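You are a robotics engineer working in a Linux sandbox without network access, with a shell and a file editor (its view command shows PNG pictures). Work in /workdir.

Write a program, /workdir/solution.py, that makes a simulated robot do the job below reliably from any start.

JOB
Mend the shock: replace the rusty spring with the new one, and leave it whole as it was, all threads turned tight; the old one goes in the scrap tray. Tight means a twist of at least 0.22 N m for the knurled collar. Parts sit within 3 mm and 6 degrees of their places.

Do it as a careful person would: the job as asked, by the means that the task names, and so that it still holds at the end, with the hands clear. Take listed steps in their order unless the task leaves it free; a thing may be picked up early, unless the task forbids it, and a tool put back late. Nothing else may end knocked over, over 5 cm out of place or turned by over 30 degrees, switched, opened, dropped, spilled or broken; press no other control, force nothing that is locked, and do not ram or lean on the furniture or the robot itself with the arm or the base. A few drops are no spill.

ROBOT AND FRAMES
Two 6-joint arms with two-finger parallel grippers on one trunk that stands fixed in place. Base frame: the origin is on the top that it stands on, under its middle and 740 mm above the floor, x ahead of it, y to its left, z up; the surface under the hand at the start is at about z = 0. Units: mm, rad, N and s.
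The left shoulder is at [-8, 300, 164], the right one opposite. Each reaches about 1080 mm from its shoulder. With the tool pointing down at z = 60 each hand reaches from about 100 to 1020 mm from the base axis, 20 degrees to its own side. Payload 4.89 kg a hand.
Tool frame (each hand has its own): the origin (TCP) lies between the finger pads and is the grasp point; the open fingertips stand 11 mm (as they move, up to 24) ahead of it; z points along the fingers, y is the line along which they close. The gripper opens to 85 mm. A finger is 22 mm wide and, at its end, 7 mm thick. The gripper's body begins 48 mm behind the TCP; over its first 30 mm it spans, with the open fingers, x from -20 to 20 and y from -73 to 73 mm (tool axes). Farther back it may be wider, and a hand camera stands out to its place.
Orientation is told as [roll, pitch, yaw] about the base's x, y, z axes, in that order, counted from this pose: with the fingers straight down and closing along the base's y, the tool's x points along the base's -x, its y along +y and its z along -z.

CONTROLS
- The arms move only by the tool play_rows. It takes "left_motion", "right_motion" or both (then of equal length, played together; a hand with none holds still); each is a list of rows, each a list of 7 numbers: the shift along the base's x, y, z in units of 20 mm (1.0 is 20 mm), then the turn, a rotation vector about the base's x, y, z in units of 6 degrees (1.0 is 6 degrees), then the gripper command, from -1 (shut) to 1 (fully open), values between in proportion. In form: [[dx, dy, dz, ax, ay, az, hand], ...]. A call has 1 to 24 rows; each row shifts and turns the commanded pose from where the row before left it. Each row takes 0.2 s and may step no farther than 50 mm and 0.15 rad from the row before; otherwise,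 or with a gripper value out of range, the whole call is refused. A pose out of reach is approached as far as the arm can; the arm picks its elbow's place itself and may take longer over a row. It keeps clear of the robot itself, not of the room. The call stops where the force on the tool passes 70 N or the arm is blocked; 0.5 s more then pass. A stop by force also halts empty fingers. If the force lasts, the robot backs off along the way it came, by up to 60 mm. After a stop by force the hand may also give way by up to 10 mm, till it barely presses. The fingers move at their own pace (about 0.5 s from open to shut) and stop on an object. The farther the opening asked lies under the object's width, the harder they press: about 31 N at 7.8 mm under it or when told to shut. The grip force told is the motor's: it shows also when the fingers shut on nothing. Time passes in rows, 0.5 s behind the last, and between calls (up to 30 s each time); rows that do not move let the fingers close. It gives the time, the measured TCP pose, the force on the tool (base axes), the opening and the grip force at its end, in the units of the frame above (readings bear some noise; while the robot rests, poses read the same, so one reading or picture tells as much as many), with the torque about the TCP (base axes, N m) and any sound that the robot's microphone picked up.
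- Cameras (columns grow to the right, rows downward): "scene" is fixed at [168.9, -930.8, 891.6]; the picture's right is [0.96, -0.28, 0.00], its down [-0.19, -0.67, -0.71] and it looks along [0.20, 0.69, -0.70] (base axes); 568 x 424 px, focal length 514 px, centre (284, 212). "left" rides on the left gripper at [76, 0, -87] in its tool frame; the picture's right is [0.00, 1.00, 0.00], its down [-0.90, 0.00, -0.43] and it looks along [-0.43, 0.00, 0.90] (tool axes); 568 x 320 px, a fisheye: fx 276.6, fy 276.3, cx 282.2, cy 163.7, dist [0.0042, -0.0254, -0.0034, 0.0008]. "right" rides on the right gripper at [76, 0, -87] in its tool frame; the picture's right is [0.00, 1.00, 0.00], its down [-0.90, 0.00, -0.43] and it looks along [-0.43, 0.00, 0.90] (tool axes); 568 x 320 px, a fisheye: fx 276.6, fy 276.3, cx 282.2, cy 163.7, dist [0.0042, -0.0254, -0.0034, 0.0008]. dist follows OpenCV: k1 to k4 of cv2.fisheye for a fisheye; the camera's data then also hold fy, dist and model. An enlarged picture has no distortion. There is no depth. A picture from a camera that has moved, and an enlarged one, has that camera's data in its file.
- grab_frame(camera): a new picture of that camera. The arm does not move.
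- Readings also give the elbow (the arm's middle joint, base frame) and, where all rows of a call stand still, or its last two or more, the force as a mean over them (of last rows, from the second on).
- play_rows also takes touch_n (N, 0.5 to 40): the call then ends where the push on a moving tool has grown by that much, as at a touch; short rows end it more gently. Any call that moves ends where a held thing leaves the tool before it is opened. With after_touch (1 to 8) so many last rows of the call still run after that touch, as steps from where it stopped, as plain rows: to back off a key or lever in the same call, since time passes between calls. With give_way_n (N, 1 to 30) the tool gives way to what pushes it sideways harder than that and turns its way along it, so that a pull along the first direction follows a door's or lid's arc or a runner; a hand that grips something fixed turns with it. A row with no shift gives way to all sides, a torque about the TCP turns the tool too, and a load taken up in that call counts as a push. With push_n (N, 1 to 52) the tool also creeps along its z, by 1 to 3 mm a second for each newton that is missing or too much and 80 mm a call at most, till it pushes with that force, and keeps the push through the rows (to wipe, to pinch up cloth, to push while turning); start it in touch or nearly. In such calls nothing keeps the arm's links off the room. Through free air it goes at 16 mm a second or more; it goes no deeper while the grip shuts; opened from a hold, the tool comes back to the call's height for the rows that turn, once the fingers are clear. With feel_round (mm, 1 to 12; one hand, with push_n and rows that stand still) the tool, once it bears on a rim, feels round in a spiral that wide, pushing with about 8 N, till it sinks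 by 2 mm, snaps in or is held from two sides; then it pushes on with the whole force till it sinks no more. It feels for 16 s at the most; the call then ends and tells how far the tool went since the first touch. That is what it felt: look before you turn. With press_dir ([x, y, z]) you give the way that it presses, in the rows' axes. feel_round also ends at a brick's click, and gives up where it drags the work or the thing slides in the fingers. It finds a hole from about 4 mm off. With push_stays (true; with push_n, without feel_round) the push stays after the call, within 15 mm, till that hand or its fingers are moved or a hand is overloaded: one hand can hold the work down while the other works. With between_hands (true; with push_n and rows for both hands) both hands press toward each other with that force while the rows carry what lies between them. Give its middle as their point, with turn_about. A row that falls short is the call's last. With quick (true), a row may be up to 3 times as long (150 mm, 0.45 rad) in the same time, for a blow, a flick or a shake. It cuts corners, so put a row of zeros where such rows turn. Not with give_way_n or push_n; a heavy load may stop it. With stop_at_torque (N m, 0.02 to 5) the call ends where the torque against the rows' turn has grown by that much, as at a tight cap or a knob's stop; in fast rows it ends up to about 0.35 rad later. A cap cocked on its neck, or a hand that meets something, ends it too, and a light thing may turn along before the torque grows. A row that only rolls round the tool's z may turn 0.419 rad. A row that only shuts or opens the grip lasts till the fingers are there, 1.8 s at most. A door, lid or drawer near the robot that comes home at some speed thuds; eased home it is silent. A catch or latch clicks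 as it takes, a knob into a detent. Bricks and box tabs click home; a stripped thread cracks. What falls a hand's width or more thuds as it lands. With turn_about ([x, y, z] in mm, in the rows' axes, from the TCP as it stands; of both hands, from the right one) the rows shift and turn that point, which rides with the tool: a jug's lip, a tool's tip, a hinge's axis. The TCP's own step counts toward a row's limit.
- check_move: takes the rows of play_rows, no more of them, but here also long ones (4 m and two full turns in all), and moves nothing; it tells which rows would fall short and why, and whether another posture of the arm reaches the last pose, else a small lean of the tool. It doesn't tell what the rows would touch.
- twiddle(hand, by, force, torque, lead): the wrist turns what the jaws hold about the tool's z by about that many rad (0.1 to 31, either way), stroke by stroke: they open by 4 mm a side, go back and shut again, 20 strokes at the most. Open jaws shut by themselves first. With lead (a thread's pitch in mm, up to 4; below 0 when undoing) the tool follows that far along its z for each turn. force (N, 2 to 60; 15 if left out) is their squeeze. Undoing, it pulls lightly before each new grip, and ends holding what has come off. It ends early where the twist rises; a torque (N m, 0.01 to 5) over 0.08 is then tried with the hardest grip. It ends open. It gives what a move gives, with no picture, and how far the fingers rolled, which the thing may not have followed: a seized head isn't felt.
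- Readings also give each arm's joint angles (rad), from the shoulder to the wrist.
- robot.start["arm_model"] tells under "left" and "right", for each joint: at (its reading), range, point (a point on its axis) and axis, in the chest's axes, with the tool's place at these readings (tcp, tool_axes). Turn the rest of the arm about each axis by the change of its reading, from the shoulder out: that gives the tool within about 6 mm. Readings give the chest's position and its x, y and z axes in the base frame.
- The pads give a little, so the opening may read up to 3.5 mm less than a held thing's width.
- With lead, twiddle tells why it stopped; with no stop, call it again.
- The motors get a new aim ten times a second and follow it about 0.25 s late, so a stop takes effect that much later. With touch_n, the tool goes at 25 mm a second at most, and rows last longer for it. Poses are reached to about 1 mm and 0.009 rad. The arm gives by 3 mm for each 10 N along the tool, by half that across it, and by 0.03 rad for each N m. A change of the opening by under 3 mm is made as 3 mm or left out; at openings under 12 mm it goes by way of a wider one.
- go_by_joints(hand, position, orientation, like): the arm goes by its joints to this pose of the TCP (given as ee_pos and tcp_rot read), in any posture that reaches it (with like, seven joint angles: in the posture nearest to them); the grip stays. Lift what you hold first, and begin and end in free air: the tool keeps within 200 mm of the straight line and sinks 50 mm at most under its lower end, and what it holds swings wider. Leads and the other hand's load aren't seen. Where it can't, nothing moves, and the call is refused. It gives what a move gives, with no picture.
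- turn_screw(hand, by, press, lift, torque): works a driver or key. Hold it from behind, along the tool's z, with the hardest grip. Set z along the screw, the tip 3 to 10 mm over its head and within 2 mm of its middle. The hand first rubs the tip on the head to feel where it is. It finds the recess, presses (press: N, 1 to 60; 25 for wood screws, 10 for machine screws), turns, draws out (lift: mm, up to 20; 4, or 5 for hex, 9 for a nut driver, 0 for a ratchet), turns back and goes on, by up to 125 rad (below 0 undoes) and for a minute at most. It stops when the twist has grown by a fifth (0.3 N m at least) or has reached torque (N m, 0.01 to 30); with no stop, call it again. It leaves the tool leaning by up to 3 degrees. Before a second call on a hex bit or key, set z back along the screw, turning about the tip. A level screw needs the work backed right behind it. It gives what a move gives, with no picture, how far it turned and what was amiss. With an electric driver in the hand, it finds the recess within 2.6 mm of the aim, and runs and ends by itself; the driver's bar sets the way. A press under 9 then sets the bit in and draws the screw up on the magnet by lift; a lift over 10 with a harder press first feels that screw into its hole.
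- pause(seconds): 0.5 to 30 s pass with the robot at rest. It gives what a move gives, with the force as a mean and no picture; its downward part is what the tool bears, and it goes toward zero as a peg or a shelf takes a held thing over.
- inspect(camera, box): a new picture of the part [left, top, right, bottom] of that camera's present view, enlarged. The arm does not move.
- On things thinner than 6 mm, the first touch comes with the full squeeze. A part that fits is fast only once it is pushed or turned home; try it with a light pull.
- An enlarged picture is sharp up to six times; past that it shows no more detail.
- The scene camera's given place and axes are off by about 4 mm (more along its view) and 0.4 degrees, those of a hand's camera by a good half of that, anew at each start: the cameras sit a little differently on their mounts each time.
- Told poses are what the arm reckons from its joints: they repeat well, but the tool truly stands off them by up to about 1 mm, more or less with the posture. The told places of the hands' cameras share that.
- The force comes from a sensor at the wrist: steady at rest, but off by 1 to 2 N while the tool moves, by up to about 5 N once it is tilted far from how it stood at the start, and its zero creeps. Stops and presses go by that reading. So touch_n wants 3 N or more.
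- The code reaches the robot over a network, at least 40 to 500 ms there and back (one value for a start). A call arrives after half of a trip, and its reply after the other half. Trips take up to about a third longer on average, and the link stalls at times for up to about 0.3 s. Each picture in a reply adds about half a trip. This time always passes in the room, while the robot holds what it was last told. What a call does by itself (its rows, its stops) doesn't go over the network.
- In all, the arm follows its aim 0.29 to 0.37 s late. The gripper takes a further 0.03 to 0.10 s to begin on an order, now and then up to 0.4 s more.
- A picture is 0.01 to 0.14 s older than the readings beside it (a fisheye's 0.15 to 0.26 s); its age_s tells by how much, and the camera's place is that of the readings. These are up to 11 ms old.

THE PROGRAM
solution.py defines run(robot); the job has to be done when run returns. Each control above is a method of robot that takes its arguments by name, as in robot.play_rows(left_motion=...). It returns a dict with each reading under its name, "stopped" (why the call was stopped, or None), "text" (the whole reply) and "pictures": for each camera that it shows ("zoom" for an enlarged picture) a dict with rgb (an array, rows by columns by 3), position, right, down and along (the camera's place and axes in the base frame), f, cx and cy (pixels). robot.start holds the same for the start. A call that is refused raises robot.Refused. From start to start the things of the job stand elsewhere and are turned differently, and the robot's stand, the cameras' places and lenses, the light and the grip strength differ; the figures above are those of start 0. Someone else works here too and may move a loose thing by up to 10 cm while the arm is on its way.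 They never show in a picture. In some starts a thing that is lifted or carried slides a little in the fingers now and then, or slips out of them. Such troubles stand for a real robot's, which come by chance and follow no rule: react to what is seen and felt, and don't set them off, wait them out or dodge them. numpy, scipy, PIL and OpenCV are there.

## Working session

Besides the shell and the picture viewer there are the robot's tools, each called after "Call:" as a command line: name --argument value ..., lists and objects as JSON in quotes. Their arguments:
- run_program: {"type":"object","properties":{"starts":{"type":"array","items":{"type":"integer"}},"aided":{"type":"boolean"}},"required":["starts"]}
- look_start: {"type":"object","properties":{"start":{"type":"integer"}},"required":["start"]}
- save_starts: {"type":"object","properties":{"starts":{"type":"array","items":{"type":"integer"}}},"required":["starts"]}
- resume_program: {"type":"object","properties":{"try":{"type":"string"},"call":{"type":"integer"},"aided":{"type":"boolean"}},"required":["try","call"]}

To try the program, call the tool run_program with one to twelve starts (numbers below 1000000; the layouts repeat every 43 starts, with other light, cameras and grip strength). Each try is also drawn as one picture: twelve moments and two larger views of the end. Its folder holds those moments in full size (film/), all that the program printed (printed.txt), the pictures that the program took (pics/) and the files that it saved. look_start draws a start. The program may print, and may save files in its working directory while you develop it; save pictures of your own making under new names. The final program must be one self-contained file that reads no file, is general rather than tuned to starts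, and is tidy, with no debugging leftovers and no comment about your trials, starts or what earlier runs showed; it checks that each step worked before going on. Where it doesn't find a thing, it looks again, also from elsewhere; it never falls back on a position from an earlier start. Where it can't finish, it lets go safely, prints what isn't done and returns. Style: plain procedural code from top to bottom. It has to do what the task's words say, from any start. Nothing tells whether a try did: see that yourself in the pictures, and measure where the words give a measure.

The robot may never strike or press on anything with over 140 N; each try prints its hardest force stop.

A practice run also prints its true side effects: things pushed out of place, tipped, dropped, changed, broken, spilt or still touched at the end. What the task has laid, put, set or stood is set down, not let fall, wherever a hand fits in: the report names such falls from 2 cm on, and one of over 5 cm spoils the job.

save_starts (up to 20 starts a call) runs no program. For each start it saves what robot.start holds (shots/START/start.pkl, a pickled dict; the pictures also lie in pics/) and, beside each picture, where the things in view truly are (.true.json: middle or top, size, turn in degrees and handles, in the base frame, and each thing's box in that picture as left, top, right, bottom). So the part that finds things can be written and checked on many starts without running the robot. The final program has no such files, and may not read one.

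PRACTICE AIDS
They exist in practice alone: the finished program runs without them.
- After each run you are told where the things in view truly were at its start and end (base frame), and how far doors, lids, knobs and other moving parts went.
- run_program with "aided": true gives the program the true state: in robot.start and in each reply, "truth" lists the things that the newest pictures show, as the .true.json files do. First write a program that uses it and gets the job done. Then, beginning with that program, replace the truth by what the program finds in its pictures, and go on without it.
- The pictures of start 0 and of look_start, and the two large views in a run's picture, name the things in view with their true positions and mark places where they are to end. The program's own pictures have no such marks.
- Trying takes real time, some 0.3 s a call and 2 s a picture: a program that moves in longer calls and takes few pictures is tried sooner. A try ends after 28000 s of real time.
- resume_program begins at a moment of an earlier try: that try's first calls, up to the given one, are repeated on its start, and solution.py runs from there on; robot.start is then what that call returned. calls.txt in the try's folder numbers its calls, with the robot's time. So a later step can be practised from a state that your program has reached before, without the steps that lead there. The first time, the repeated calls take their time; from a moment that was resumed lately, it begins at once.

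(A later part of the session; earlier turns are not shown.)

```bash
cd /workdir && cat src/a_head.py src/b_vision.py
```

```text
"""Mend the shock: swap its rusty spring for the new one.

The two eye bushes, the knurled collar and the nylon washer come off and are laid on free spots
of the bench. The rusty spring is stood in the scrap tray, the new one goes on, and the other
parts go back in reverse order. The left hand does the work; the right one only fetches what the
left cannot reach. Lengths are in mm, angles in rad, forces in N.
"""
import cv2
import numpy as np
from scipy.optimize import least_squares
from scipy.spatial.transform import Rotation

X, Y, Z = np.eye(3)
DOWN = np.diag([-1.0, 1.0, -1.0])
SIDE = {'left': 1, 'right': -1}
MAIN = 'left'

# Tubes (axis, from, to, outer radius, inner radius) that make up each shape, about its own middle.
# The middle of a bush is that of its thick part; the middle of the shock is that of its eye.
SHAPES = {
    'collar': [(2, -5.4, 5.4, 25.4, 16.3)],
    'washer': [(2, -4.0, 4.0, 24.9, 16.4)],
    'bush': [(2, -7.3, 7.3, 9.2, 2.9), (2, 7.3, 12.9, 5.7, 2.9)],
    'shock': [(1, -6.5, 6.5, 11.0, 6.0), (1, 6.5, 21.3, 9.2, 2.9), (1, -21.3, -6.5, 9.2, 2.9),
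              (2, -34.8, -24.0, 25.4, 16.3), (2, -43.6, -35.4, 24.9, 16.4), (2, -45.0, -24.0, 15.4, 0.0)],
    'body': [(1, -6.5, 6.5, 11.0, 0.0), (2, -20.0, -10.0, 10.0, 0.0), (2, -140.0, -20.0, 15.0, 0.0)],
}
SPRING_LENGTH, COIL_RADIUS, WIRE_RADIUS, COIL_TURNS = 94.0, 20.8, 3.35, 6.48
EYE_HEIGHT, TRAY_FLOOR = 195.0, 4.0
BUSH_OFFSET, BUSHES_WIDTH = 13.9, 43.0
THREAD_LEAD = 1.5 / (2 * np.pi)
THREAD_ANGLE = 38.2
TIGHT_TORQUE = 0.4

# For each part: its shape and colour, its width in the jaws, the opening to pass over it, how far its
# middle lies ahead of the TCP when held, and the height of its middle on the bench and on the shock.
BUSH = dict(shape='bush', colour=None, width=18.7, opening=36, ahead=17.0, on_bench=9.3, on_shock=EYE_HEIGHT)
SPRING = dict(shape='spring', width=48.8, opening=68, ahead=58.0, on_bench=47.5, on_shock=103.6)
PARTS = {
    'first bush': dict(BUSH, side=1),
    'second bush': dict(BUSH, side=-1),
    'collar': dict(shape='collar', colour='blue', width=49.6, opening=64, ahead=17.7, on_bench=5.7, on_shock=165.7),
    'washer': dict(shape='washer', colour=None, width=50.0, opening=64, ahead=19.0, on_bench=4.3, on_shock=155.6),
    'rusty spring': dict(SPRING, colour='rust'),
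    'new spring': dict(SPRING, colour='red'),
}
BUSHES = ('first bush', 'second bush')

# Hue range in degrees and least saturation.
COLOURS = {'red': (-14, 11, 0.5), 'rust': (11, 33, 0.42), 'yellow': (33, 62, 0.55), 'blue': (-150, -118, 0.35)}

# The arm's links, the wrist's offset to the side, and the TCP's heights when it crosses the bench.
UPPER_ARM, FOREARM, WRIST_BEND, WRIST_TO_TCP, WRIST_OFFSET = 425.0, 392.0, 100.0, 242.0, 134.0
LOW, HIGH = 255.0, 345.0

state = {}


class Trouble(Exception):
    """A step did not work out."""


def unit(v):
    return v / np.maximum(np.linalg.norm(v, axis=-1, keepdims=True), 1e-9)


def rotation(vector):
    return Rotation.from_rotvec(vector).as_matrix()


def rotation_vector(matrix):
    return Rotation.from_matrix(matrix).as_rotvec()


def wrap(angle):
    return (angle + np.pi) % (2 * np.pi) - np.pi


def level(angle):
    return np.array([np.cos(angle), np.sin(angle), 0.0])


def bearing(vector):
    return np.arctan2(vector[1], vector[0])


def at_height(point, z):
    return np.array([point[0], point[1], z], float)


def apart(a, b):
    return np.hypot(a[..., 0] - b[..., 0], a[..., 1] - b[..., 1])


def facing(yaw, pitch=0.0):
    """The tool's axes with the fingers down, then pitched, then yawed."""
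    return rotation(yaw * Z) @ rotation(pitch * Y) @ DOWN


def yaw_of(turn):
    return bearing(turn[:, 1]) - np.pi / 2


def on_side(way):
    """The axes of a part that lies with its own axis pointing this way."""
    return rotation(bearing(way) * Z) @ rotation(np.pi / 2 * Y)


def upright(turn):
    return bool(abs(turn[2, 2]) > 0.7)


# ---------------------------------------------------------------- moving the arms

def command(control, **arguments):
    try:
        reply = getattr(state['robot'], control)(**arguments)
    except state['robot'].Refused as refusal:
        raise Trouble(f'{control} was refused: {refusal}')
    if control not in ('grab_frame', 'inspect'):
        state['reply'] = reply
    return reply


def tcp(hand):
    return np.array(state['reply'][hand + '_ee_pos'], float)


def tool_axes(hand):
    return Rotation.from_euler('xyz', state['reply'][hand + '_tcp_rot']).as_matrix() @ DOWN


def force(hand):
    return np.array(state['reply'][hand + '_wrist_force'], float)


def jaw_gap(hand):
    return state['reply'][hand + '_grip_width']


def aim(hand):
    return state['aim'][hand][0]


def middle_yaw(hand, place, turn=DOWN):
    """The direction of the arm's plane, and so the yaw at which the last joint is in mid range."""
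    out = place - WRIST_TO_TCP * turn[:, 2] - state['foot'][hand]
    return bearing(out) + SIDE[hand] * np.arcsin(min(WRIST_OFFSET / np.hypot(out[0], out[1]), 1.0))


def wrist_roll(hand, place, turn):
    return wrap(yaw_of(turn) - middle_yaw(hand, place, turn))


def swing_to(hand, place, turn):
    """The change of yaw from the present aim to this pose, the way round that the wrist allows."""
    before, after = (middle_yaw(hand, *pose) + wrist_roll(hand, *pose) for pose in (state['aim'][hand], (place, turn)))
    return after - before


def forget(name):
    if state['lies'].get(name) is not None:
        state['last seen'][name] = state['lies'][name][0]
    state['lies'][name] = None


def play(hand, poses, rest=0, **options):
    """Lead the hand through the poses. True if a touch or a twist that was asked for stopped it."""
    poses = [state['aim'][hand]] + poses + poses[-1:] * rest
    grip = float(np.clip(state['opening'][hand] / 42.5 - 1, -1, 1))
    rows = [[float(v) for v in np.r_[(b[0] - a[0]) / 20, rotation_vector(b[1] @ a[1].T) / np.radians(6), grip]]
            for a, b in zip(poses, poses[1:])]
    for first in range(0, len(rows), 24):
        stopped = command('play_rows', **{hand + '_motion': rows[first:first + 24]}, **options)['stopped']
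        state['aim'][hand] = poses[min(first + 24, len(rows))]
        short = 'out of reach' in state['reply']['text']
        if stopped or short:
            way = unit(poses[-1][0] - poses[0][0])
            if stopped and 'as was asked' in stopped and way.any():
                state['aim'][hand] = (poses[0][0] + way * (way @ (tcp(hand) - poses[0][0])), poses[-1][1])
            else:
                state['aim'][hand] = (tcp(hand), tool_axes(hand))
            break
    name = state['held'][hand]
    if name and jaw_gap(hand) < PARTS[name]['width'] - 7:
        state['held'][hand], state['last seen'][name] = None, tcp(hand)
        raise Trouble(f'the {name} slipped out of the fingers')
    if stopped and 'asked' not in stopped:
        raise Trouble(f'the {hand} hand was stopped: {stopped}')
    if short:
        raise Trouble(f'the {hand} hand fell short of its aim')
    return bool(stopped)


def go(hand, place, turn=None, step=40.0, **options):
    """Move in a straight line."""
    place0, turn0 = state['aim'][hand]
    turn = turn0 if turn is None else turn
    swing = swing_to(hand, place, turn)
    lean = rotation_vector(rotation(-swing * Z) @ turn @ turn0.T)
    count = int(np.ceil(max(np.linalg.norm(place - place0) / step, (abs(swing) + np.linalg.norm(lean)) / 0.14, 1)))
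    return play(hand, [(place0 + t * (place - place0), rotation(t * swing * Z) @ rotation(t * lean) @ turn0)
                       for t in np.linspace(0, 1, count + 1)[1:]], **options)


def spin(hand, angle, rise=0.0, rate=0.4, **options):
    """Roll the tool about its own axis, anticlockwise as seen from above."""
    place, turn = state['aim'][hand]
    up = -turn[:, 2]
    return play(hand, [(place + t * rise * up, rotation(t * angle * up) @ turn)
                       for t in np.linspace(0, 1, int(abs(angle) / rate) + 2)[1:]], **options)


def settle(hand, place, turn):
    """Go to a pose in free air and work off what the arm's friction leaves over."""
    go(hand, place, turn)
    for _ in range(3):
        twist = rotation_vector(tool_axes(hand) @ turn.T)
        if np.abs(tcp(hand) - place).max() < 0.8 and np.linalg.norm(twist) < 0.012:
            break
        state['aim'][hand] = (place + 0.7 * (tcp(hand) - place), rotation(0.6 * twist) @ turn)
        go(hand, place, turn)


def jaws(hand, opening):
    state['opening'][hand] = opening
    play(hand, [state['aim'][hand]])


def travel(hand, place, turn):
    """Go up, across above everything on the bench, and down."""
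    name, (place0, turn0) = state['held'][hand], state['aim'][hand]
    leaning = max(turn[2, 2], turn0[2, 2]) > -0.97
    hemmed_in = state['open'][bench_cell(np.linspace(place0, place, 8))].min() < 130
    height = max(place[2], HIGH if leaning or hemmed_in or (name and PARTS[name]['shape'] == 'spring') else LOW)
    if apart(place0, place) < 25 and np.linalg.norm(rotation_vector(turn @ turn0.T)) < 0.2:
        height = max(place[2], place0[2])
    if place0[2] < height - 1:
        go(hand, at_height(place0, height))
    swing = swing_to(hand, aim(hand), turn)
    if not name and apart(place0, place) < 25 and abs(swing) > 0.5 and turn0[2, 2] < -0.9999:
        spin(hand, swing)
    go(hand, at_height(place, height), turn)
    if height > place[2] + 0.01:
        go(hand, place, step=25)


def stand_by(hand, y):
    """Hold the hand high over the bench, with its camera looking down."""
    travel(hand, np.array([330.0, y, 450.0]), facing(0, 0.3))


def take_turn(hand):
    """Put this hand to work; the other arm first folds up over its own foot, out of the way."""
    for other in state['at work'] - {hand}:
        stand_by(other, 150 * SIDE[other])
        go(other, np.array([220.0, 70 * SIDE[other], 960.0]), facing(-SIDE[other] * np.pi / 4, -1.4))
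        state['at work'].discard(other)
    if hand not in state['at work']:
        state['at work'].add(hand)
        go(hand, np.array([330.0, 150 * SIDE[hand], 450.0]), facing(0, 0.3))
    return hand


# ---------------------------------------------------------------- pictures

def picture(hand, raw):
    """A hand camera's picture, with the camera's place corrected by its measured mounting error."""
    axes = np.array([raw['right'], raw['down'], raw['along']], float)
    return dict(rgb=np.asarray(raw['rgb'], np.float32), axes=axes,
                eye=np.array(raw['position'], float) + state['mount'][hand] @ axes,
                f=np.array([raw['f'], raw.get('fy', raw['f'])], float),
                c=np.array([raw['cx'], raw['cy']], float), dist=raw.get('dist'))


def project(pic, points):
    q = (np.asarray(points, float) - pic['eye']) @ pic['axes'].T
    if pic['dist'] is None:
        return q[..., :2] / np.maximum(q[..., 2:], 1.0) * pic['f'] + pic['c'] - 0.5
    off = np.maximum(np.hypot(q[..., 0], q[..., 1]), 1e-9)
    angle = np.minimum(np.arctan2(off, q[..., 2]), 1.5)
    bent = angle * np.polyval(list(pic['dist'])[::-1] + [1.0], angle ** 2)
    return q[..., :2] * (bent / off)[..., None] * pic['f'] + pic['c'] - 0.5


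def wide_view(hand):
    return picture(hand, command('grab_frame', camera=hand)['pictures'][hand])


def close_view(hand, target, half):
    """An enlarged picture of what lies within half of the target."""
    lens, turn = state['lens'][hand], tool_axes(hand)
    camera = dict(lens, eye=tcp(hand) + turn @ lens['eye'], axes=lens['axes'] @ turn.T)
    size = np.array(lens['rgb'].shape[1::-1])
    span = int(np.clip(half * lens['f'][0] / np.linalg.norm(target - camera['eye']), 40, size[1] // 2 - 1))
    u, v = (int(c) for c in np.clip(project(camera, target), span, size - span))
    reply = command('inspect', camera=hand, box=[u - span, v - span, u + span, v + span])
    return picture(hand, reply['pictures']['zoom'])


def balanced(pic):
    """The picture in hue, saturation and value, with the bench's grey as white."""
    if 'hsv' not in pic:
        rgb = cv2.GaussianBlur(pic['rgb'], (0, 0), 0.8)
        pixels = rgb[::3, ::3].reshape(-1, 3)
        grey = pixels[(pixels.min(1) > 0.7 * pixels.max(1)) & (pixels.max(1) > 45)]
        white = np.median(grey, axis=0) if len(grey) > 300 else np.full(3, 120.0)
        pic['hsv'] = cv2.cvtColor((rgb / white).astype(np.float32), cv2.COLOR_RGB2HSV)
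    return pic['hsv']


def colour_mask(pic, colour):
    low, high, saturation = COLOURS[colour]
    hsv = balanced(pic)
    hue = (hsv[..., 0] + 180) % 360 - 180
    return ((hue > low) & (hue < high) & (hsv[..., 1] > saturation) & (hsv[..., 2] > 0.14)).astype(np.float32)


def sample(image, uv, outside=0.0):
    flat = uv.reshape(-1, 2).astype(np.float32)
    block = np.resize(flat, (len(flat) // 1024 + 1, 1024, 2))
    got = cv2.remap(image, block, None, cv2.INTER_LINEAR, borderValue=(outside,) * 3)
    return got.reshape((-1,) + image.shape[2:])[:len(flat)].reshape(uv.shape[:-1] + image.shape[2:])


def in_frame(pic, uv, margin=3):
    height, width = pic['rgb'].shape[:2]
    return np.all((uv > margin) & (uv < np.array([width, height]) - 1 - margin), axis=-1)


# ---------------------------------------------------------------- outlines of the parts

def hidden_by(tubes, points, eye, depths):
    """Which points have one of the tubes in front of them, at one of these depths toward the eye."""
    rays = points[:, None] + unit(eye - points)[:, None] * depths[:, None]
    hidden = np.zeros(len(points), bool)
    for axis, low, high, outer, inner in tubes:
        along = rays[..., axis]
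        off = np.sqrt(np.maximum((rays ** 2).sum(-1) - along ** 2, 0))
        hidden |= ((along > low - 0.05) & (along < high + 0.05) & (off < outer - 0.1) & (off > inner + 0.1)).any(1)
    return hidden


def tube_outline(tubes, eye):
    """Visible rim and contour points of a set of tubes, with their tangents, as seen from eye."""
    points, tangents = [], []
    for axis, low, high, outer, inner in tubes:
        w, u, v = np.roll(np.eye(3), -axis, axis=0)
        for radius in (outer, inner)[:1 + (inner > 0)]:
            a = np.linspace(0, 2 * np.pi, int(12 + 2 * radius), endpoint=False)[:, None]
            for end in (low, high):
                points.append(end * w + radius * (np.cos(a) * u + np.sin(a) * v))
                tangents.append(np.cos(a) * v - np.sin(a) * u)
        off = np.hypot(eye @ u, eye @ v)
        if off > 1.2 * outer:
            along = np.linspace(low + 1, high - 1, int((high - low) / 2))[:, None]
            for a in np.arctan2(eye @ v, eye @ u) + np.array([-1, 1]) * np.arccos(outer / off):
                points.append(along * w + outer * (np.cos(a) * u + np.sin(a) * v))
                tangents.append(np.tile(w, (len(along), 1)))
    points, tangents = np.vstack(points), np.vstack(tangents)
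    hidden = hidden_by(tubes, points, eye, np.r_[0.7:6:0.7, 6:60:1.5])
    return points[~hidden], tangents[~hidden]


def coil(turn):
    """The middle of the spring's wire, so many turns below its upper end."""
    drop = np.interp(turn, [0, 1, COIL_TURNS - 1, COIL_TURNS], [0, 7.2, SPRING_LENGTH - 7.2, SPRING_LENGTH])
    a = -2 * np.pi * turn
    return np.stack([COIL_RADIUS * np.cos(a), COIL_RADIUS * np.sin(a), SPRING_LENGTH / 2 - drop], -1)


def coil_outline(eye):
    """Visible contour points of the spring's wire, whose ends are ground flat, with their tangents."""
    turn = np.tile(np.arange(0.02, COIL_TURNS, 1 / 36), 2)
    middle, tangents = coil(turn), unit(coil(turn + 0.001) - coil(turn))
    side = WIRE_RADIUS * unit(np.cross(tangents, eye - middle)) * np.repeat([1, -1], len(turn) // 2)[:, None]
    points = middle + side
    ground = np.abs(points[:, 2]) > SPRING_LENGTH / 2
    outward = unit(middle * [1, 1, 0])
    depth = np.sign(middle[:, 2]) * SPRING_LENGTH / 2 - middle[:, 2]
    half = np.sign((side * outward).sum(1)) * np.sqrt(np.maximum(WIRE_RADIUS ** 2 - depth ** 2, 0))
    points[ground] = (middle + half[:, None] * outward + depth[:, None] * Z)[ground]
    to_wire = coil(np.arange(0, COIL_TURNS, 1 / 60))[None] - points[:, None]
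    ahead = np.einsum('pwk,pk->pw', to_wire, unit(eye - points))
    hidden = ((ahead > 1) & ((to_wire ** 2).sum(-1) - ahead ** 2 < (WIRE_RADIUS - 0.25) ** 2)).any(1)
    hidden &= ~(ground & (points[:, 2] * (eye[2] - points[:, 2]) > 0))
    return points[~hidden], tangents[~hidden]


def outline(pic, shape, place, turn):
    """The edges that a part in this pose shows: points in the base frame, pixels and pixel normals."""
    eye = (pic['eye'] - place) @ turn
    points, tangents = coil_outline(eye) if shape == 'spring' else tube_outline(SHAPES[shape], eye)
    points = place + points @ turn.T
    if 'shock' in pic:
        origin, axes = pic['shock']
        clear = ~hidden_by(SHAPES['body'], (points - origin) @ axes, (pic['eye'] - origin) @ axes, np.r_[3:120:4.0])
        points, tangents = points[clear], tangents[clear]
    uv = project(pic, points)
    along = unit(project(pic, points + 0.1 * tangents @ turn.T) - uv)
    return points, uv, np.stack([-along[:, 1], along[:, 0]], -1)


# ---------------------------------------------------------------- fitting outlines to a picture

def gradients(image, blur):
    image = cv2.GaussianBlur(image * (110 / max(float(np.median(image)), 30)), (0, 0), blur)
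    return cv2.Sobel(image, cv2.CV_32F, 1, 0) / 8, cv2.Sobel(image, cv2.CV_32F, 0, 1) / 8


def edge_strength(gx, gy, nx, ny):
    across = np.sqrt(((gx * nx + gy * ny) ** 2).mean(-1))
    along = np.sqrt(((gy * nx - gx * ny) ** 2).mean(-1))
    return np.maximum(across - along, 0)


def refine(pic, shape, place, turn, shifts, spins, reach=3.0):
    """Pull a pose onto the picture's edges. Gives the pose and the share of the outline that is found."""
    if 'slopes' not in pic:
        pic['slopes'] = gradients(pic['rgb'], 1.2)
    scale = pic['f'][0] / np.linalg.norm(place - pic['eye'])
    share = 0.0
    for span in (reach, reach, reach * 0.6, 1.3, 1.0, 0.8, 0.7):
        points, uv, normals = outline(pic, shape, place, turn)
        seen = in_frame(pic, uv)
        if seen.sum() < max(20, 0.4 * len(seen)):
            return place, turn, 0.0
        points, uv, normals = points[seen], uv[seen], normals[seen]
        width = max(span * scale, 2.0)
        steps = np.arange(-np.ceil(width), np.ceil(width) + 0.1, 0.5)
        across = uv[:, None] + normals[:, None] * steps[:, None]
        gx, gy = (sample(g, across) for g in pic['slopes'])
        strength = edge_strength(gx, gy, normals[:, 0, None, None], normals[:, 1, None, None])
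        peak = (strength[:, 1:-1] >= strength[:, :-2]) & (strength[:, 1:-1] > strength[:, 2:])
        merit = peak * np.sqrt(strength[:, 1:-1]) * np.exp(-(steps[1:-1] / width) ** 2)
        best = merit.argmax(1) + 1
        found = strength[np.arange(len(best)), best] * (merit.max(1) > 0)
        miss, trust = steps[best], found ** 2 / (found ** 2 + 1.2 ** 2)
        moves = [np.tile(s, (len(points), 1)) for s in shifts] + [np.cross(s, points - place) / 25 for s in spins]
        slope = np.stack([((project(pic, points + 0.1 * m) - uv) * normals).sum(1) / 0.1 for m in moves], 1)
        change = np.zeros(len(moves))
        for _ in range(4):
            weight = trust / (1 + ((miss - slope @ change) / (0.45 * width)) ** 2)
            change = np.linalg.solve(slope.T * weight @ slope + scale ** 2 * 0.2 * np.eye(len(moves)),
                                     slope.T * weight @ miss)
        share = float(np.mean(trust * (np.abs(miss - slope @ change) < max(0.5 * scale, 1.2))))
        place = place + change[:len(shifts)] @ np.array(shifts)
        if len(spins):
            turn = rotation(change[len(shifts):] @ np.array(spins) / 25) @ turn
    return place, turn, share


def edge_scores(pic, shape, poses, offsets, step):
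    """For each pose and offset, how much of the outline lies on edges of the picture."""
    shrink = min(1.0, 1.5 * np.linalg.norm(poses[0][0] - pic['eye']) / (step * pic['f'][0]))
    gx, gy = gradients(cv2.resize(pic['rgb'], None, fx=shrink, fy=shrink, interpolation=cv2.INTER_AREA), 0.6)
    maps = np.array([edge_strength(gx, gy, np.cos(a), np.sin(a)) for a in np.arange(12) * np.pi / 12], np.float32)
    maps = np.pad(maps / (maps + 4), ((0, 0), (1, 1), (1, 1)))
    scores = []
    for place, turn in poses:
        points, _, normals = outline(pic, shape, place, turn)
        bins = np.round(np.arctan2(normals[:, 1], normals[:, 0]) * 12 / np.pi).astype(int) % 12
        every = max(1, len(points) // 90)
        uv = np.round((project(pic, points[::every] + offsets[:, None]) + 0.5) * shrink + 0.5).astype(int)
        rows, columns = uv[..., 1].clip(0, maps.shape[1] - 1), uv[..., 0].clip(0, maps.shape[2] - 1)
        scores.append(maps[bins[::every], rows, columns].mean(1))
    return np.array(scores)


def search(pic, shape, poses, offsets, step):
    """The poses, each at its best offset, the likeliest first."""
    scores = edge_scores(pic, shape, poses, offsets, step)
    return [(poses[i][0] + offsets[scores[i].argmax()], poses[i][1]) for i in np.argsort(-scores.max(1))]


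def lattice(first, second, reach, step):
    a, b = np.meshgrid(*[np.arange(-(reach // step), reach // step + 1) * step] * 2)
    near = np.hypot(a, b) <= reach + 0.01
    return a[near, None] * first + b[near, None] * second


def best_fit(fits):
    return max(fits, key=lambda fit: fit[2])


def fit_wire_end(pic, place):
    """Refine an upright spring's pose. Its outline hardly tells how it is turned; its wire's end does."""
    turn = np.eye(3)
    for _ in range(2):
        place, turn, share = best_fit(refine(pic, 'spring', place, turn @ rotation(a * Z), [X, Y, Z], [Z], 2.0)
                                      for a in np.arange(8) * np.pi / 4)
    angles = np.radians(np.arange(-70, 71))
    ring = np.array([[radius * level(a) + SPRING_LENGTH / 2 * Z for a in angles]
                     for radius in COIL_RADIUS + np.linspace(-2.6, 2.6, 9)])
    strip = np.log(sample(pic['rgb'], project(pic, place + ring @ turn.T))[..., 0] + 12)
    step = np.median(strip[:, :-4] + strip[:, 1:-3] - strip[:, 3:-1] - strip[:, 4:], axis=0)
    turn = turn @ rotation(angles[2:-2][np.argmax(np.abs(step) * np.exp(-angles[2:-2] ** 2))] * Z)
    return refine(pic, 'spring', place, turn, [X, Y, Z], [], 2.0)[:2] + (share,)
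```

```bash
cd /workdir && cat src/c_find.py
```

```text
# ---------------------------------------------------------------- the bench as a whole

CELL = 4.0
BENCH = np.stack(np.meshgrid(np.arange(40, 860, CELL), np.arange(-620, 660, CELL), [0.0], indexing='ij'), -1)[:, :, 0]


def bench_cell(place):
    cell = np.round((place[..., :2] - BENCH[0, 0, :2]) / CELL).astype(int)
    return cell[..., 0].clip(0, BENCH.shape[0] - 1), cell[..., 1].clip(0, BENCH.shape[1] - 1)


def colour_map(views, colour, heights):
    """For each view and bench cell, how much of the column above the cell shows this colour."""
    return np.array([np.mean([sample(colour_mask(pic, colour), project(pic, BENCH + z * Z)) for z in heights], axis=0)
                     for pic in views], np.float32)


def disc(radius):
    return cv2.getStructuringElement(cv2.MORPH_ELLIPSE, (2 * int(radius / CELL) + 1,) * 2)


def disc_mean(maps, radius):
    return np.array([cv2.filter2D(m, -1, disc(radius) / disc(radius).sum()) for m in maps])


def distance_to_edge(mask):
    return cv2.distanceTransform(mask.astype(np.uint8), cv2.DIST_L2, 5).clip(0, 500) * CELL


def agreed(maps):
    """What at least two of the views bear out."""
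    return np.sqrt(np.maximum(np.sort(maps, axis=0)[-2:].prod(axis=0), 0))


def peaks(score, places, least, count, spacing=60):
    """The places of the highest scores, no two of them close together."""
    score, found = score.copy(), []
    while len(found) < count and score.max() > least:
        found.append(places[np.unravel_index(score.argmax(), score.shape)])
        score[apart(places, found[-1]) < spacing] = least
    return found


def bare_bench(pic):
    """For each bench cell, how far around it this view shows nothing but plain grey."""
    hsv = balanced(pic)
    shade = np.log(cv2.GaussianBlur(hsv[..., 2], (0, 0), 0.8) + 0.1)
    slope = np.hypot(cv2.Sobel(shade, cv2.CV_32F, 1, 0), cv2.Sobel(shade, cv2.CV_32F, 0, 1)) / 8
    plain = (slope < 0.045) & (hsv[..., 1] < 0.2) & (hsv[..., 2] > 0.35)
    plain = sample(cv2.erode(plain.astype(np.float32), np.ones((2, 2))), project(pic, BENCH)) > 0.5
    return distance_to_edge(np.pad(plain, 1))[1:-1, 1:-1]


def survey():
    """Take pictures of the bench from several places, other ones each time."""
    hand = take_turn(MAIN)
    stations = [[(330, 380), (330, 110), (300, -60), (330, -200)], [(440, 300), (240, 120), (440, -20), (240, -240)],
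                [(330, 480), (440, 150), (220, 0), (400, -150)]][state['surveys'] % 3]
    state['surveys'] += 1
    state['views'] = []
    for x, y in stations:
        travel(hand, np.array([x, y, 450.0]), facing(0, 0.3))
        state['views'].append(wide_view(hand))


def map_bench():
    """Note where the bench is bare, and how far it is to anything unknown that may be tall."""
    bare = np.sort([bare_bench(pic) for pic in state['views']], axis=0)[-2]
    _, labels, sizes, _ = cv2.connectedComponentsWithStats((bare > 8).astype(np.uint8))
    state['bare'] = bare * (labels == 1 + sizes[1:, cv2.CC_STAT_AREA].argmax())
    unknown = distance_to_edge(state['bare'] < 16) > 16
    known = [(state['shock'], 110), (state['tray'][0], 135), (state['last seen']['new spring'], 90)]
    for middle, radius in known + [(foot, 260) for foot in state['foot'].values()]:
        unknown &= apart(BENCH, middle) > radius
    state['open'] = distance_to_edge(cv2.morphologyEx(unknown.astype(np.uint8), cv2.MORPH_OPEN, disc(45)) == 0)


def shock_guesses():
    views = state['views']
    plate = agreed(disc_mean(colour_map(views, 'blue', [6]), 50))
    collar = agreed(disc_mean(colour_map(views, 'blue', [168]), 26))
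    spring = agreed(disc_mean(colour_map(views, 'rust', [65, 85, 105, 125]), 18))
    return peaks(np.cbrt(plate * collar * spring), BENCH, 0.1, 3)


def colour_guesses(name):
    part, score = PARTS[name], np.zeros(BENCH.shape[:2])
    for heights in [[10, 30, 50, 70, 88], [12, 24, 36]] if part['shape'] == 'spring' else [[8]]:
        maps = colour_map(state['views'], part['colour'], heights)
        score = np.maximum(score, agreed(disc_mean(maps, 26)) - 0.7 * agreed(disc_mean(maps, 70)))
    return peaks(score, BENCH, 0.08, 4)


def tray_in(views):
    """The middle of the scrap tray and points along its rim, from the view that shows the rim best."""
    trays = []
    for yellow in colour_map(views, 'yellow', [30]):
        blobs = cv2.morphologyEx((yellow > 0.5).astype(np.uint8), cv2.MORPH_CLOSE, np.ones((3, 3)))
        for contour in cv2.findContours(blobs, cv2.RETR_EXTERNAL, cv2.CHAIN_APPROX_SIMPLE)[0]:
            box = cv2.minAreaRect(contour)
            corners = BENCH[0, 0] + CELL * np.c_[cv2.boxPoints(box)[:, ::-1], np.zeros(4)]
            rim = np.linspace(corners, np.roll(corners, -1, axis=0), 10, endpoint=False, axis=1).reshape(-1, 3)
            trays.append((np.abs(np.sort(box[1]) * CELL - [128, 158]).max(), corners.mean(0), rim))
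    trays = [tray for tray in trays if tray[0] < 24]
    return min(trays, key=lambda tray: tray[0])[1:] if trays else None


# ---------------------------------------------------------------- choosing poses that leave room

def on_shock(place):
    return bool(place[2] > 75 and apart(place, state['shock']) < 32)


def obstacles(but):
    """What is known to stand on the bench, as groups of upright cylinders: middles, radius, height."""
    things = [([state['shock']], 27, 207), ([state['shock']], 70, 10), (state['tray'][1], 6, 36)]
    for name, pose in state['lies'].items():
        if name != but and pose is not None and not on_shock(pose[0]):
            (middle, turn), shape = pose, PARTS[name]['shape']
            length, radius = {'bush': (4, 11), 'spring': (47, 26)}.get(shape, (5, 26))
            top = middle[2] + (length + 2 if upright(turn) else radius)
            things.append(([middle + t * length * turn[:, 2] for t in (-1, 0, 1)], radius, top))
    return things


def arm_balls(hand, place, turn):
    """Balls (x, y, z, radius) that enclose the arm, from the shoulder out; None if the pose is out of reach."""
    shoulder, forward = state['foot'][hand], level(middle_yaw(hand, place, turn))
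    inward = SIDE[hand] * np.cross(forward, Z)
    wrist = place - WRIST_TO_TCP * turn[:, 2]
    bend = wrist - WRIST_BEND * unit(SIDE[hand] * np.cross(inward, turn[:, 2]))
    end = bend - WRIST_OFFSET * inward
    span = np.linalg.norm(end - shoulder)
    if not 200 < span < UPPER_ARM + FOREARM - 14 or apart(wrist, shoulder) < 190:
        return None
    lift = (np.arctan2(end[2] - shoulder[2], (end - shoulder) @ forward)
            + np.arccos((UPPER_ARM ** 2 + span ** 2 - FOREARM ** 2) / (2 * UPPER_ARM * span)))
    elbow, aside = shoulder + UPPER_ARM * (np.cos(lift) * forward + np.sin(lift) * Z), 138 * inward
    links = [(shoulder, shoulder + aside, 86), (shoulder + aside, elbow + aside, 62), (elbow, end, 55),
             (end, bend, 70), (bend, wrist, 55), (wrist, place - 170 * turn[:, 2], 45)]
    return np.vstack([np.c_[np.linspace(a, b, 6), np.full(6, radius)] for a, b, radius in links])


def fingertip_reach(opening):
    return np.interp(opening, [19, 50, 65, 85], [24.4, 21.0, 17.7, 11.0])


def hand_points(opening):
    """Points on the outside of the hand, in the tool's axes; the first four are the fingertips' corners."""
    half, tip = opening / 2, fingertip_reach(opening)
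    return np.array([(x, side * y, z) for x, y, z in (
        (-11, half + 5, tip), (11, half + 5, tip), (-11, half + 12, -5), (11, half + 12, -5),
        (-14, half + 30, -30), (14, half + 30, -30), (-20, 73, -50), (20, 73, -50), (-20, 45, -50), (20, 45, -50),
        (-20, 15, -50), (20, 15, -50), (-42, 20, -100), (-25, 45, -100), (25, 45, -100), (-45, 15, -150),
        (55, 15, -65), (80, 25, -62), (102, 22, -75), (102, 8, -75), (102, 22, -112)) for side in (-1, 1)])


def crowding(hand, name, place, turn, opening, target=None):
    """How hemmed in the arm is in this pose: 0 in the clear, 25 at a touch, infinite out of reach."""
    arm, points = arm_balls(hand, place, turn), place + hand_points(opening) @ turn.T
    if (arm is None or arm_balls(hand, at_height(place, max(place[2], HIGH)), turn) is None
            or abs(wrist_roll(hand, place, turn)) > 2.85 or points[4:, 2].min() < 5):
        return np.inf
    balls = np.r_[np.c_[points, np.zeros(len(points))], arm]
    gaps = [(np.linalg.norm(points[:, None] - arm[:12, :3], axis=-1) - arm[:12, 3]).min()]
    sides = [(state['open'][bench_cell(balls)], 270)]
    other = [([foot], 85, 250) for key, foot in state['foot'].items() if key != hand]
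    sides += [(apart(balls[:, None], np.array(middles)).min(1) - radius, top)
              for middles, radius, top in obstacles(name) + other]
    for beside, top in sides:
        above = balls[:, 2] - top
        gaps.append((np.where((beside > 0) & (above > 0), np.hypot(beside, above), np.maximum(beside, above))
                     - balls[:, 3]).min())
    cost = np.sum(np.maximum(25 - np.array(gaps), 0) ** 2) / 25
    if target is not None:
        sight = np.linspace(place + turn @ state['lens'][hand]['eye'], target, 20)
        cost += 60 * np.any((apart(sight, state['shock']) < 45) & (sight[:, 2] < 215) & (sight[:, 2] > 50))
    return cost


def clearest(hands, name, options, opening, target=None):
    """Of the options (place, turn, cost), the one that suits a hand best. One that failed before counts less."""
    def cost(choice):
        hand, place, turn, extra = choice
        under = place + np.array([[100, 0, 0], [0, 65, 0], [0, -65, 0]]) @ turn.T
        failed = sum(h == hand and np.linalg.norm(p - place) < 30 and np.trace(t.T @ turn) > 2.8
                     for h, p, t in state['failed'])
        return (crowding(hand, name, place, turn, opening, target) + extra + 25 * (hand != MAIN) + 30 * failed
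                + 2 * abs(wrist_roll(hand, place, turn)) - np.minimum(state['bare'][bench_cell(under)], 25).sum() / 10)
    choices = [(hand, *option) for hand in hands for option in options]
    costs = [cost(choice) for choice in choices]
    if not choices or min(costs) > 200:
        raise Trouble(f'there is no room to work with the {name}')
    state['chosen'] = choices[int(np.argmin(costs))][:3]
    return state['chosen']


def all_round(count=24):
    return np.arange(count) * 2 * np.pi / count


def free_spots(name):
    """Bare spots of the bench near the shock, well clear of everything else, the best first."""
    room = np.minimum(state['bare'] + 12, state['open'] - 40)
    for middles, radius, top in obstacles(name) + [([state['tray'][0]], 60, 36)]:
        room = np.minimum(room, apart(BENCH[:, :, None], np.array(middles)).min(-1) - radius - 45 * (top > 60))
    reach = apart(BENCH, state['foot'][MAIN])
    merit = (np.minimum(room, 78) - 0.08 * apart(BENCH, state['shock']) - np.maximum(190 - BENCH[..., 0], 0)
             - np.maximum(reach - 660, 0) - np.maximum(310 - reach, 0)
             - np.maximum(310 - apart(BENCH, state['foot']['right']), 0))
    spots = peaks(np.where(room > 42, merit, -50), BENCH, -50, 8, 50)
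    return [(spot, merit.max() - merit[bench_cell(spot)]) for spot in spots]


# ---------------------------------------------------------------- finding the shock, the tray and the parts

def fit_shock(pic, guess, yaws, reach):
    poses = [(guess, rotation(yaw * Z)) for yaw in yaws]
    return best_fit(refine(pic, 'shock', place, turn, [X, Y, Z], [Z])
                    for place, turn in search(pic, 'shock', poses, lattice(X, Y, reach, 2.0), 2.0)[:3])


def measure_shock(guess):
    """Look at the shock's top from four sides. That gives its place and the camera's mounting error."""
    hand = take_turn(MAIN)
    travel(hand, at_height(guess, 300), facing(middle_yaw(hand, guess)))
    guess = at_height(guess, EYE_HEIGHT)
    place, turn, share = fit_shock(close_view(hand, guess - 15 * Z, 62), guess, all_round()[:12], 28)
    if share < 0.5:
        return False
    place, yaw = at_height(place, EYE_HEIGHT), bearing(turn[:, 0])
    equations = [np.c_[np.zeros((3, 3)), 0.1 * np.eye(3)], [[0, 0, 2, 0, 0, 0]]]
    places, turns = [np.zeros(3), [2 * EYE_HEIGHT]], []
    for angle in np.array([-0.75, -0.25, 0.25, 0.75]) * np.pi:
        travel(hand, at_height(place, LOW), facing(middle_yaw(hand, place) + angle))
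        pic = close_view(hand, place - 15 * Z, 40)
        seen, turn, share = fit_shock(pic, place, [yaw], 8)
        if share > 0.55:
            equations.append(np.c_[np.eye(3), -pic['axes'].T])
            places.append(seen)
            turns.append(wrap(bearing(turn[:, 0]) - yaw))
    if len(turns) < 3:
        return False
    solved = np.linalg.lstsq(np.vstack(equations), np.concatenate(places), rcond=None)[0]
    state['shock'], state['mount'][hand] = solved[:3], state['mount'][hand] + solved[3:]
    state['shock yaw'] = wrap(2 * (yaw + np.median(turns))) / 2
    return True


def bush_way(name):
    """The direction from the eye out along this bush."""
    return PARTS[name]['side'] * level(state['shock yaw'] + np.pi / 2)


def seat(name):
    """The pose of the part when it is in its place on the shock."""
    if name in BUSHES:
        return state['shock'] + BUSH_OFFSET * bush_way(name), on_side(-bush_way(name))
    return at_height(state['shock'], PARTS[name]['on_shock']), np.eye(3)


def find_tray():
    """Look at the tray from above, following it if it has been moved."""
    hand = take_turn(MAIN)
    for _ in range(4):
        travel(hand, at_height(state['tray'][0], HIGH), facing(middle_yaw(hand, state['tray'][0])))
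        tray = tray_in([wide_view(hand)])
        if tray is None:
            survey()
            tray = tray_in(state['views']) or state['tray']
        elif apart(tray[0], state['tray'][0]) < 25:
            state['tray'] = tray
            return tray[0]
        state['tray'] = tray
    raise Trouble('the scrap tray was not found')


def stances(name, guess):
    """The ways in which the part may rest on the bench near the guess, in groups, the likeliest first."""
    part = PARTS[name]
    lying = [on_side(level(yaw)) for yaw in all_round()]
    if part['shape'] == 'bush':
        return [[(at_height(guess, part['on_bench']), turn) for turn in lying],
                [(at_height(guess, 7.5), np.eye(3)), (at_height(guess, 13.2), DOWN)]]
    phases = [rotation(phase * Z) for phase in all_round(12 if part['shape'] == 'spring' else 1)]
    return [[(at_height(guess, part['on_bench']), phase) for phase in phases],
            [(at_height(guess, part['width'] / 2), turn @ phase) for turn in lying[:12] for phase in phases[::2]]]


def leaning_stances(pic, name, guess):
    """Poses of a spring at any tilt, as when it leans on something, whose hull fits the largest patch of its colour."""
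    mask = cv2.morphologyEx(colour_mask(pic, PARTS[name]['colour']).astype(np.uint8), cv2.MORPH_OPEN, np.ones((7, 7)))
    count, labels, sizes, _ = cv2.connectedComponentsWithStats(cv2.morphologyEx(mask, cv2.MORPH_CLOSE, np.ones((9, 9))))
    if count < 2:
        return []
    pixels = np.argwhere(labels == 1 + sizes[1:, cv2.CC_STAT_AREA].argmax())[:, ::-1]
    ways = np.array([level(a)[:2] for a in all_round(36)])
    outermost = pixels[(pixels @ ways.T).argmax(0)]
    ways, outermost = ways[in_frame(pic, outermost)], outermost[in_frame(pic, outermost)]
    hull = np.array([radius * level(a) + side * z * Z for a in all_round(36) for side in (-1, 1)
                     for radius, z in ((23.3, SPRING_LENGTH / 2), (24.1, SPRING_LENGTH / 2 - 5))])

    def attitude(p):
        return on_side(level(p[3] / 40)) @ rotation(-p[4] / 40 * Y)

    def miss(p):
        return np.r_[(project(pic, p[:3] + hull @ attitude(p).T) @ ways.T).max(0) - (outermost * ways).sum(1),
                     (p[:3] - at_height(guess, 40)) / 30]

    fits = sorted((least_squares(miss, [guess[0], guess[1], 40, 40 * yaw, 20], loss='soft_l1', f_scale=2, max_nfev=25)
                   for yaw in all_round(6)), key=lambda fit: fit.cost)
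    return [(fits[0].x[:3], attitude(fits[0].x) @ rotation(phase * Z)) for phase in all_round(12)]


def looks_like(pic, name, place, turn):
    """Whether the part's surface in this pose has the part's colour, or none if it is grey."""
    part = PARTS[name]
    around = np.array([level(a) for a in all_round()])
    if part['shape'] == 'spring':
        surface = coil(np.arange(0, COIL_TURNS, 0.05))
    elif part['shape'] == 'bush':
        surface = 6 * around
    else:
        surface = 21 * around + 4 * np.sign((pic['eye'] - place) @ turn[:, 2]) * Z
    uv = project(pic, place + surface @ turn.T)
    uv = uv[in_frame(pic, uv)]
    if len(uv) < 10:
        return False
    if part['colour']:
        return sample(colour_mask(pic, part['colour']), uv).mean() > 0.45
    return np.median(sample(balanced(pic), uv)[:, 1]) < 0.33


def fit_resting(pic, name, guess, reach):
    """The best pose of the part on the bench that the picture shows, with the share of its outline found."""
    shape, best = PARTS[name]['shape'], (guess, np.eye(3), 0.0)
    step, count = {'bush': (1.25, 12), 'spring': (2.5, 4)}.get(shape, (2.0, 2))
    if shape == 'spring':
        best = best_fit([best] + [refine(pic, shape, place, turn, [X, Y, Z], [X, Y, Z])
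                                  for place, turn in leaning_stances(pic, name, guess)])
    for poses in stances(name, guess):
        if best[2] > (0.65 if shape == 'spring' else 0.75):
            break
        for place, turn in search(pic, shape, poses, lattice(X, Y, reach, step), step)[:count]:
            spins = ([] if upright(turn) else [Z]) + ([turn[:, 2]] if shape == 'spring' else [])
            fit = refine(pic, shape, place, turn, [X, Y], spins)
            if fit[2] < 0.8:
                raised = refine(pic, shape, fit[0], fit[1], [X, Y, Z], [X, Y, Z], 4.0)
                if raised[2] > fit[2] + 0.1 and -2 < raised[0][2] - place[2] < 20:
                    fit = raised
            if fit[2] > best[2] and looks_like(pic, name, fit[0], fit[1]):
                best = fit
    if shape == 'spring' and best[2] > 0.4 and abs(best[1][2, 2]) > 0.998:
        best = fit_wire_end(pic, best[0])
    return best


def look_for(name, guess, reach):
    """Hover over the guess and measure the part's pose, from other sides too if unsure; None if it is not there."""
    spring, yaws, fits = PARTS[name]['shape'] == 'spring', [], []
    for _ in range(4):
        target, height = at_height(guess, 45 if spring else 8), 165 if spring else 125
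        options = [(target - (height + rise - target[2]) * turn[:, 2], turn,
                    rise / 8 + 40 * abs(pitch) + 30 * sum(abs(wrap(yaw - y)) < 1.0 for y in yaws))
                   for yaw in all_round(12) for pitch in (0, 0.5, -0.5) for turn in [facing(yaw, pitch)]
                   for rise in (0, 115)]
        hand, place, turn = clearest(SIDE, name, options, 85 + reach, target)
        take_turn(hand)
        state['opening'][hand] = 85
        travel(hand, place, turn)
        fit = fit_resting(close_view(hand, target, reach + (50 if spring else 28)), name, guess, reach)
        if fit[2] < 0.42:
            break
        if apart(fit[0], guess) < 12:
            fits.append(fit)
            yaws.append(yaw_of(turn))
            if fit[2] > (0.68 if spring else 0.76):
                break
        guess, reach = fit[0], 10
    if not fits or best_fit(fits)[2] < (0.5 if spring else 0.66):
        return None
    return best_fit(fits)[:2]


def look_on_shock(name):
    """The pose of the part if it is on the shock, in its place or a little way out of it; else None."""
    hand, shape, (middle, attitude) = take_turn(MAIN), PARTS[name]['shape'], seat(name)
    way = bush_way(name) if name in BUSHES else Z
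    yaw = bearing(-way) if name in BUSHES else state['shock yaw']
    for extra in (0.0, 0.6):
        state['opening'][hand] = 85
        roll = np.clip(wrist_roll(hand, middle, facing(yaw + extra)), -2.8, 2.8)
        travel(hand, at_height(middle, LOW), facing(middle_yaw(hand, middle) + roll))
        pic = close_view(hand, at_height(middle, max(middle[2], 155)), 28 if name in BUSHES else 52)
        pic['shock'] = state['shock'], rotation(state['shock yaw'] * Z)
        poses = [(middle, rotation(phase * Z) @ attitude) for phase in all_round(12 if shape == 'spring' else 1)]
        offsets = np.arange(-2, 8 if name in BUSHES else 36)[:, None] * way
        fits = [refine(pic, shape, *pose, [X, Y, Z], []) for pose in search(pic, shape, poses, offsets, 1.5)[:3]]
        place, turn, share = fit_wire_end(pic, best_fit(fits)[0]) if shape == 'spring' else best_fit(fits)
        if share < 0.5 and name not in BUSHES:
            place, turn, share = refine(pic, shape, place, turn, [X, Y, Z], [X, Y], 5.0)
        if share > 0.5 and looks_like(pic, name, place, turn):
            return place, turn
    return None


def patch_guesses(pic, name, patch):
    """The places in this picture of the bench that look most like the part."""
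    shape, places, scores = PARTS[name]['shape'], [], []
    for middle in patch + 62 * np.array([X + Y, X - Y, Y - X, -X - Y]):
        offsets = lattice(X, Y, 90, 2.0)
        places.append(middle + offsets)
        scores.append(edge_scores(pic, shape, sum(stances(name, middle), []), offsets, 2.0).max(0))
    places, scores = np.vstack(places), np.concatenate(scores)
    if shape == 'bush':
        scores *= sample(balanced(pic), project(pic, places + 12 * Z), 1.0)[:, 1] < 0.33
    for other, pose in state['lies'].items():
        if other != name and pose is not None and not on_shock(pose[0]):
            scores[apart(places, pose[0]) < 16] = 0
    fits = [fit_resting(pic, name, place, 5) for place in peaks(scores, places, 0.2, 10, 20)]
    return [fit[0] for fit in sorted(fits, key=lambda fit: -fit[2]) if fit[2] > 0.5]


def sweep_guesses(name):
    """Go over the bench patch by patch, the nearest first, and yield places that look like the part."""
    start = at_height(state['last seen'][name], 0)
    patches = [p for p in start + lattice(X, Y, 850, 170.0) if 30 < p[0] < 720 and abs(p[1]) < 620]
    yaw = (0.0, np.pi / 2, -np.pi / 2)[state['sweeps'] % 3]
    state['sweeps'] += 1
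    for patch in sorted(patches, key=lambda p: apart(p, start)):
        hand = take_turn(MAIN)
        out = at_height(np.maximum(patch, [220, -600, 0]) - state['foot'][hand], 0)
        over = state['foot'][hand] + unit(out) * np.clip(np.linalg.norm(out), 300, 760)
        state['opening'][hand] = 85
        travel(hand, at_height(over, HIGH), facing(yaw))
        yield from patch_guesses(close_view(hand, patch, 145), name, patch)


def sightings(name):
    """Look for the part where it was last seen, then on the shock, then all over the bench."""
    part, last = PARTS[name], state['last seen'][name]
    if last[2] < 75:
        yield look_for(name, last, 22)
    elif apart(last, state['shock']) < 60:
        yield look_on_shock(name)
    for _ in range(2 if part['colour'] else 0):
        survey()
        for guess in colour_guesses(name):
            yield look_for(name, guess, 35)
    if part['shape'] != 'spring':
        for guess in sweep_guesses(name):
            yield look_for(name, guess, 12)


def find(name):
    """Measure where the part is now."""
    forget(name)
    for pose in sightings(name):
        if pose is not None:
            state['lies'][name] = pose
            return pose
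    raise Trouble(f'the {name} was not found')


def where(name):
    return state['lies'][name] or find(name)
```

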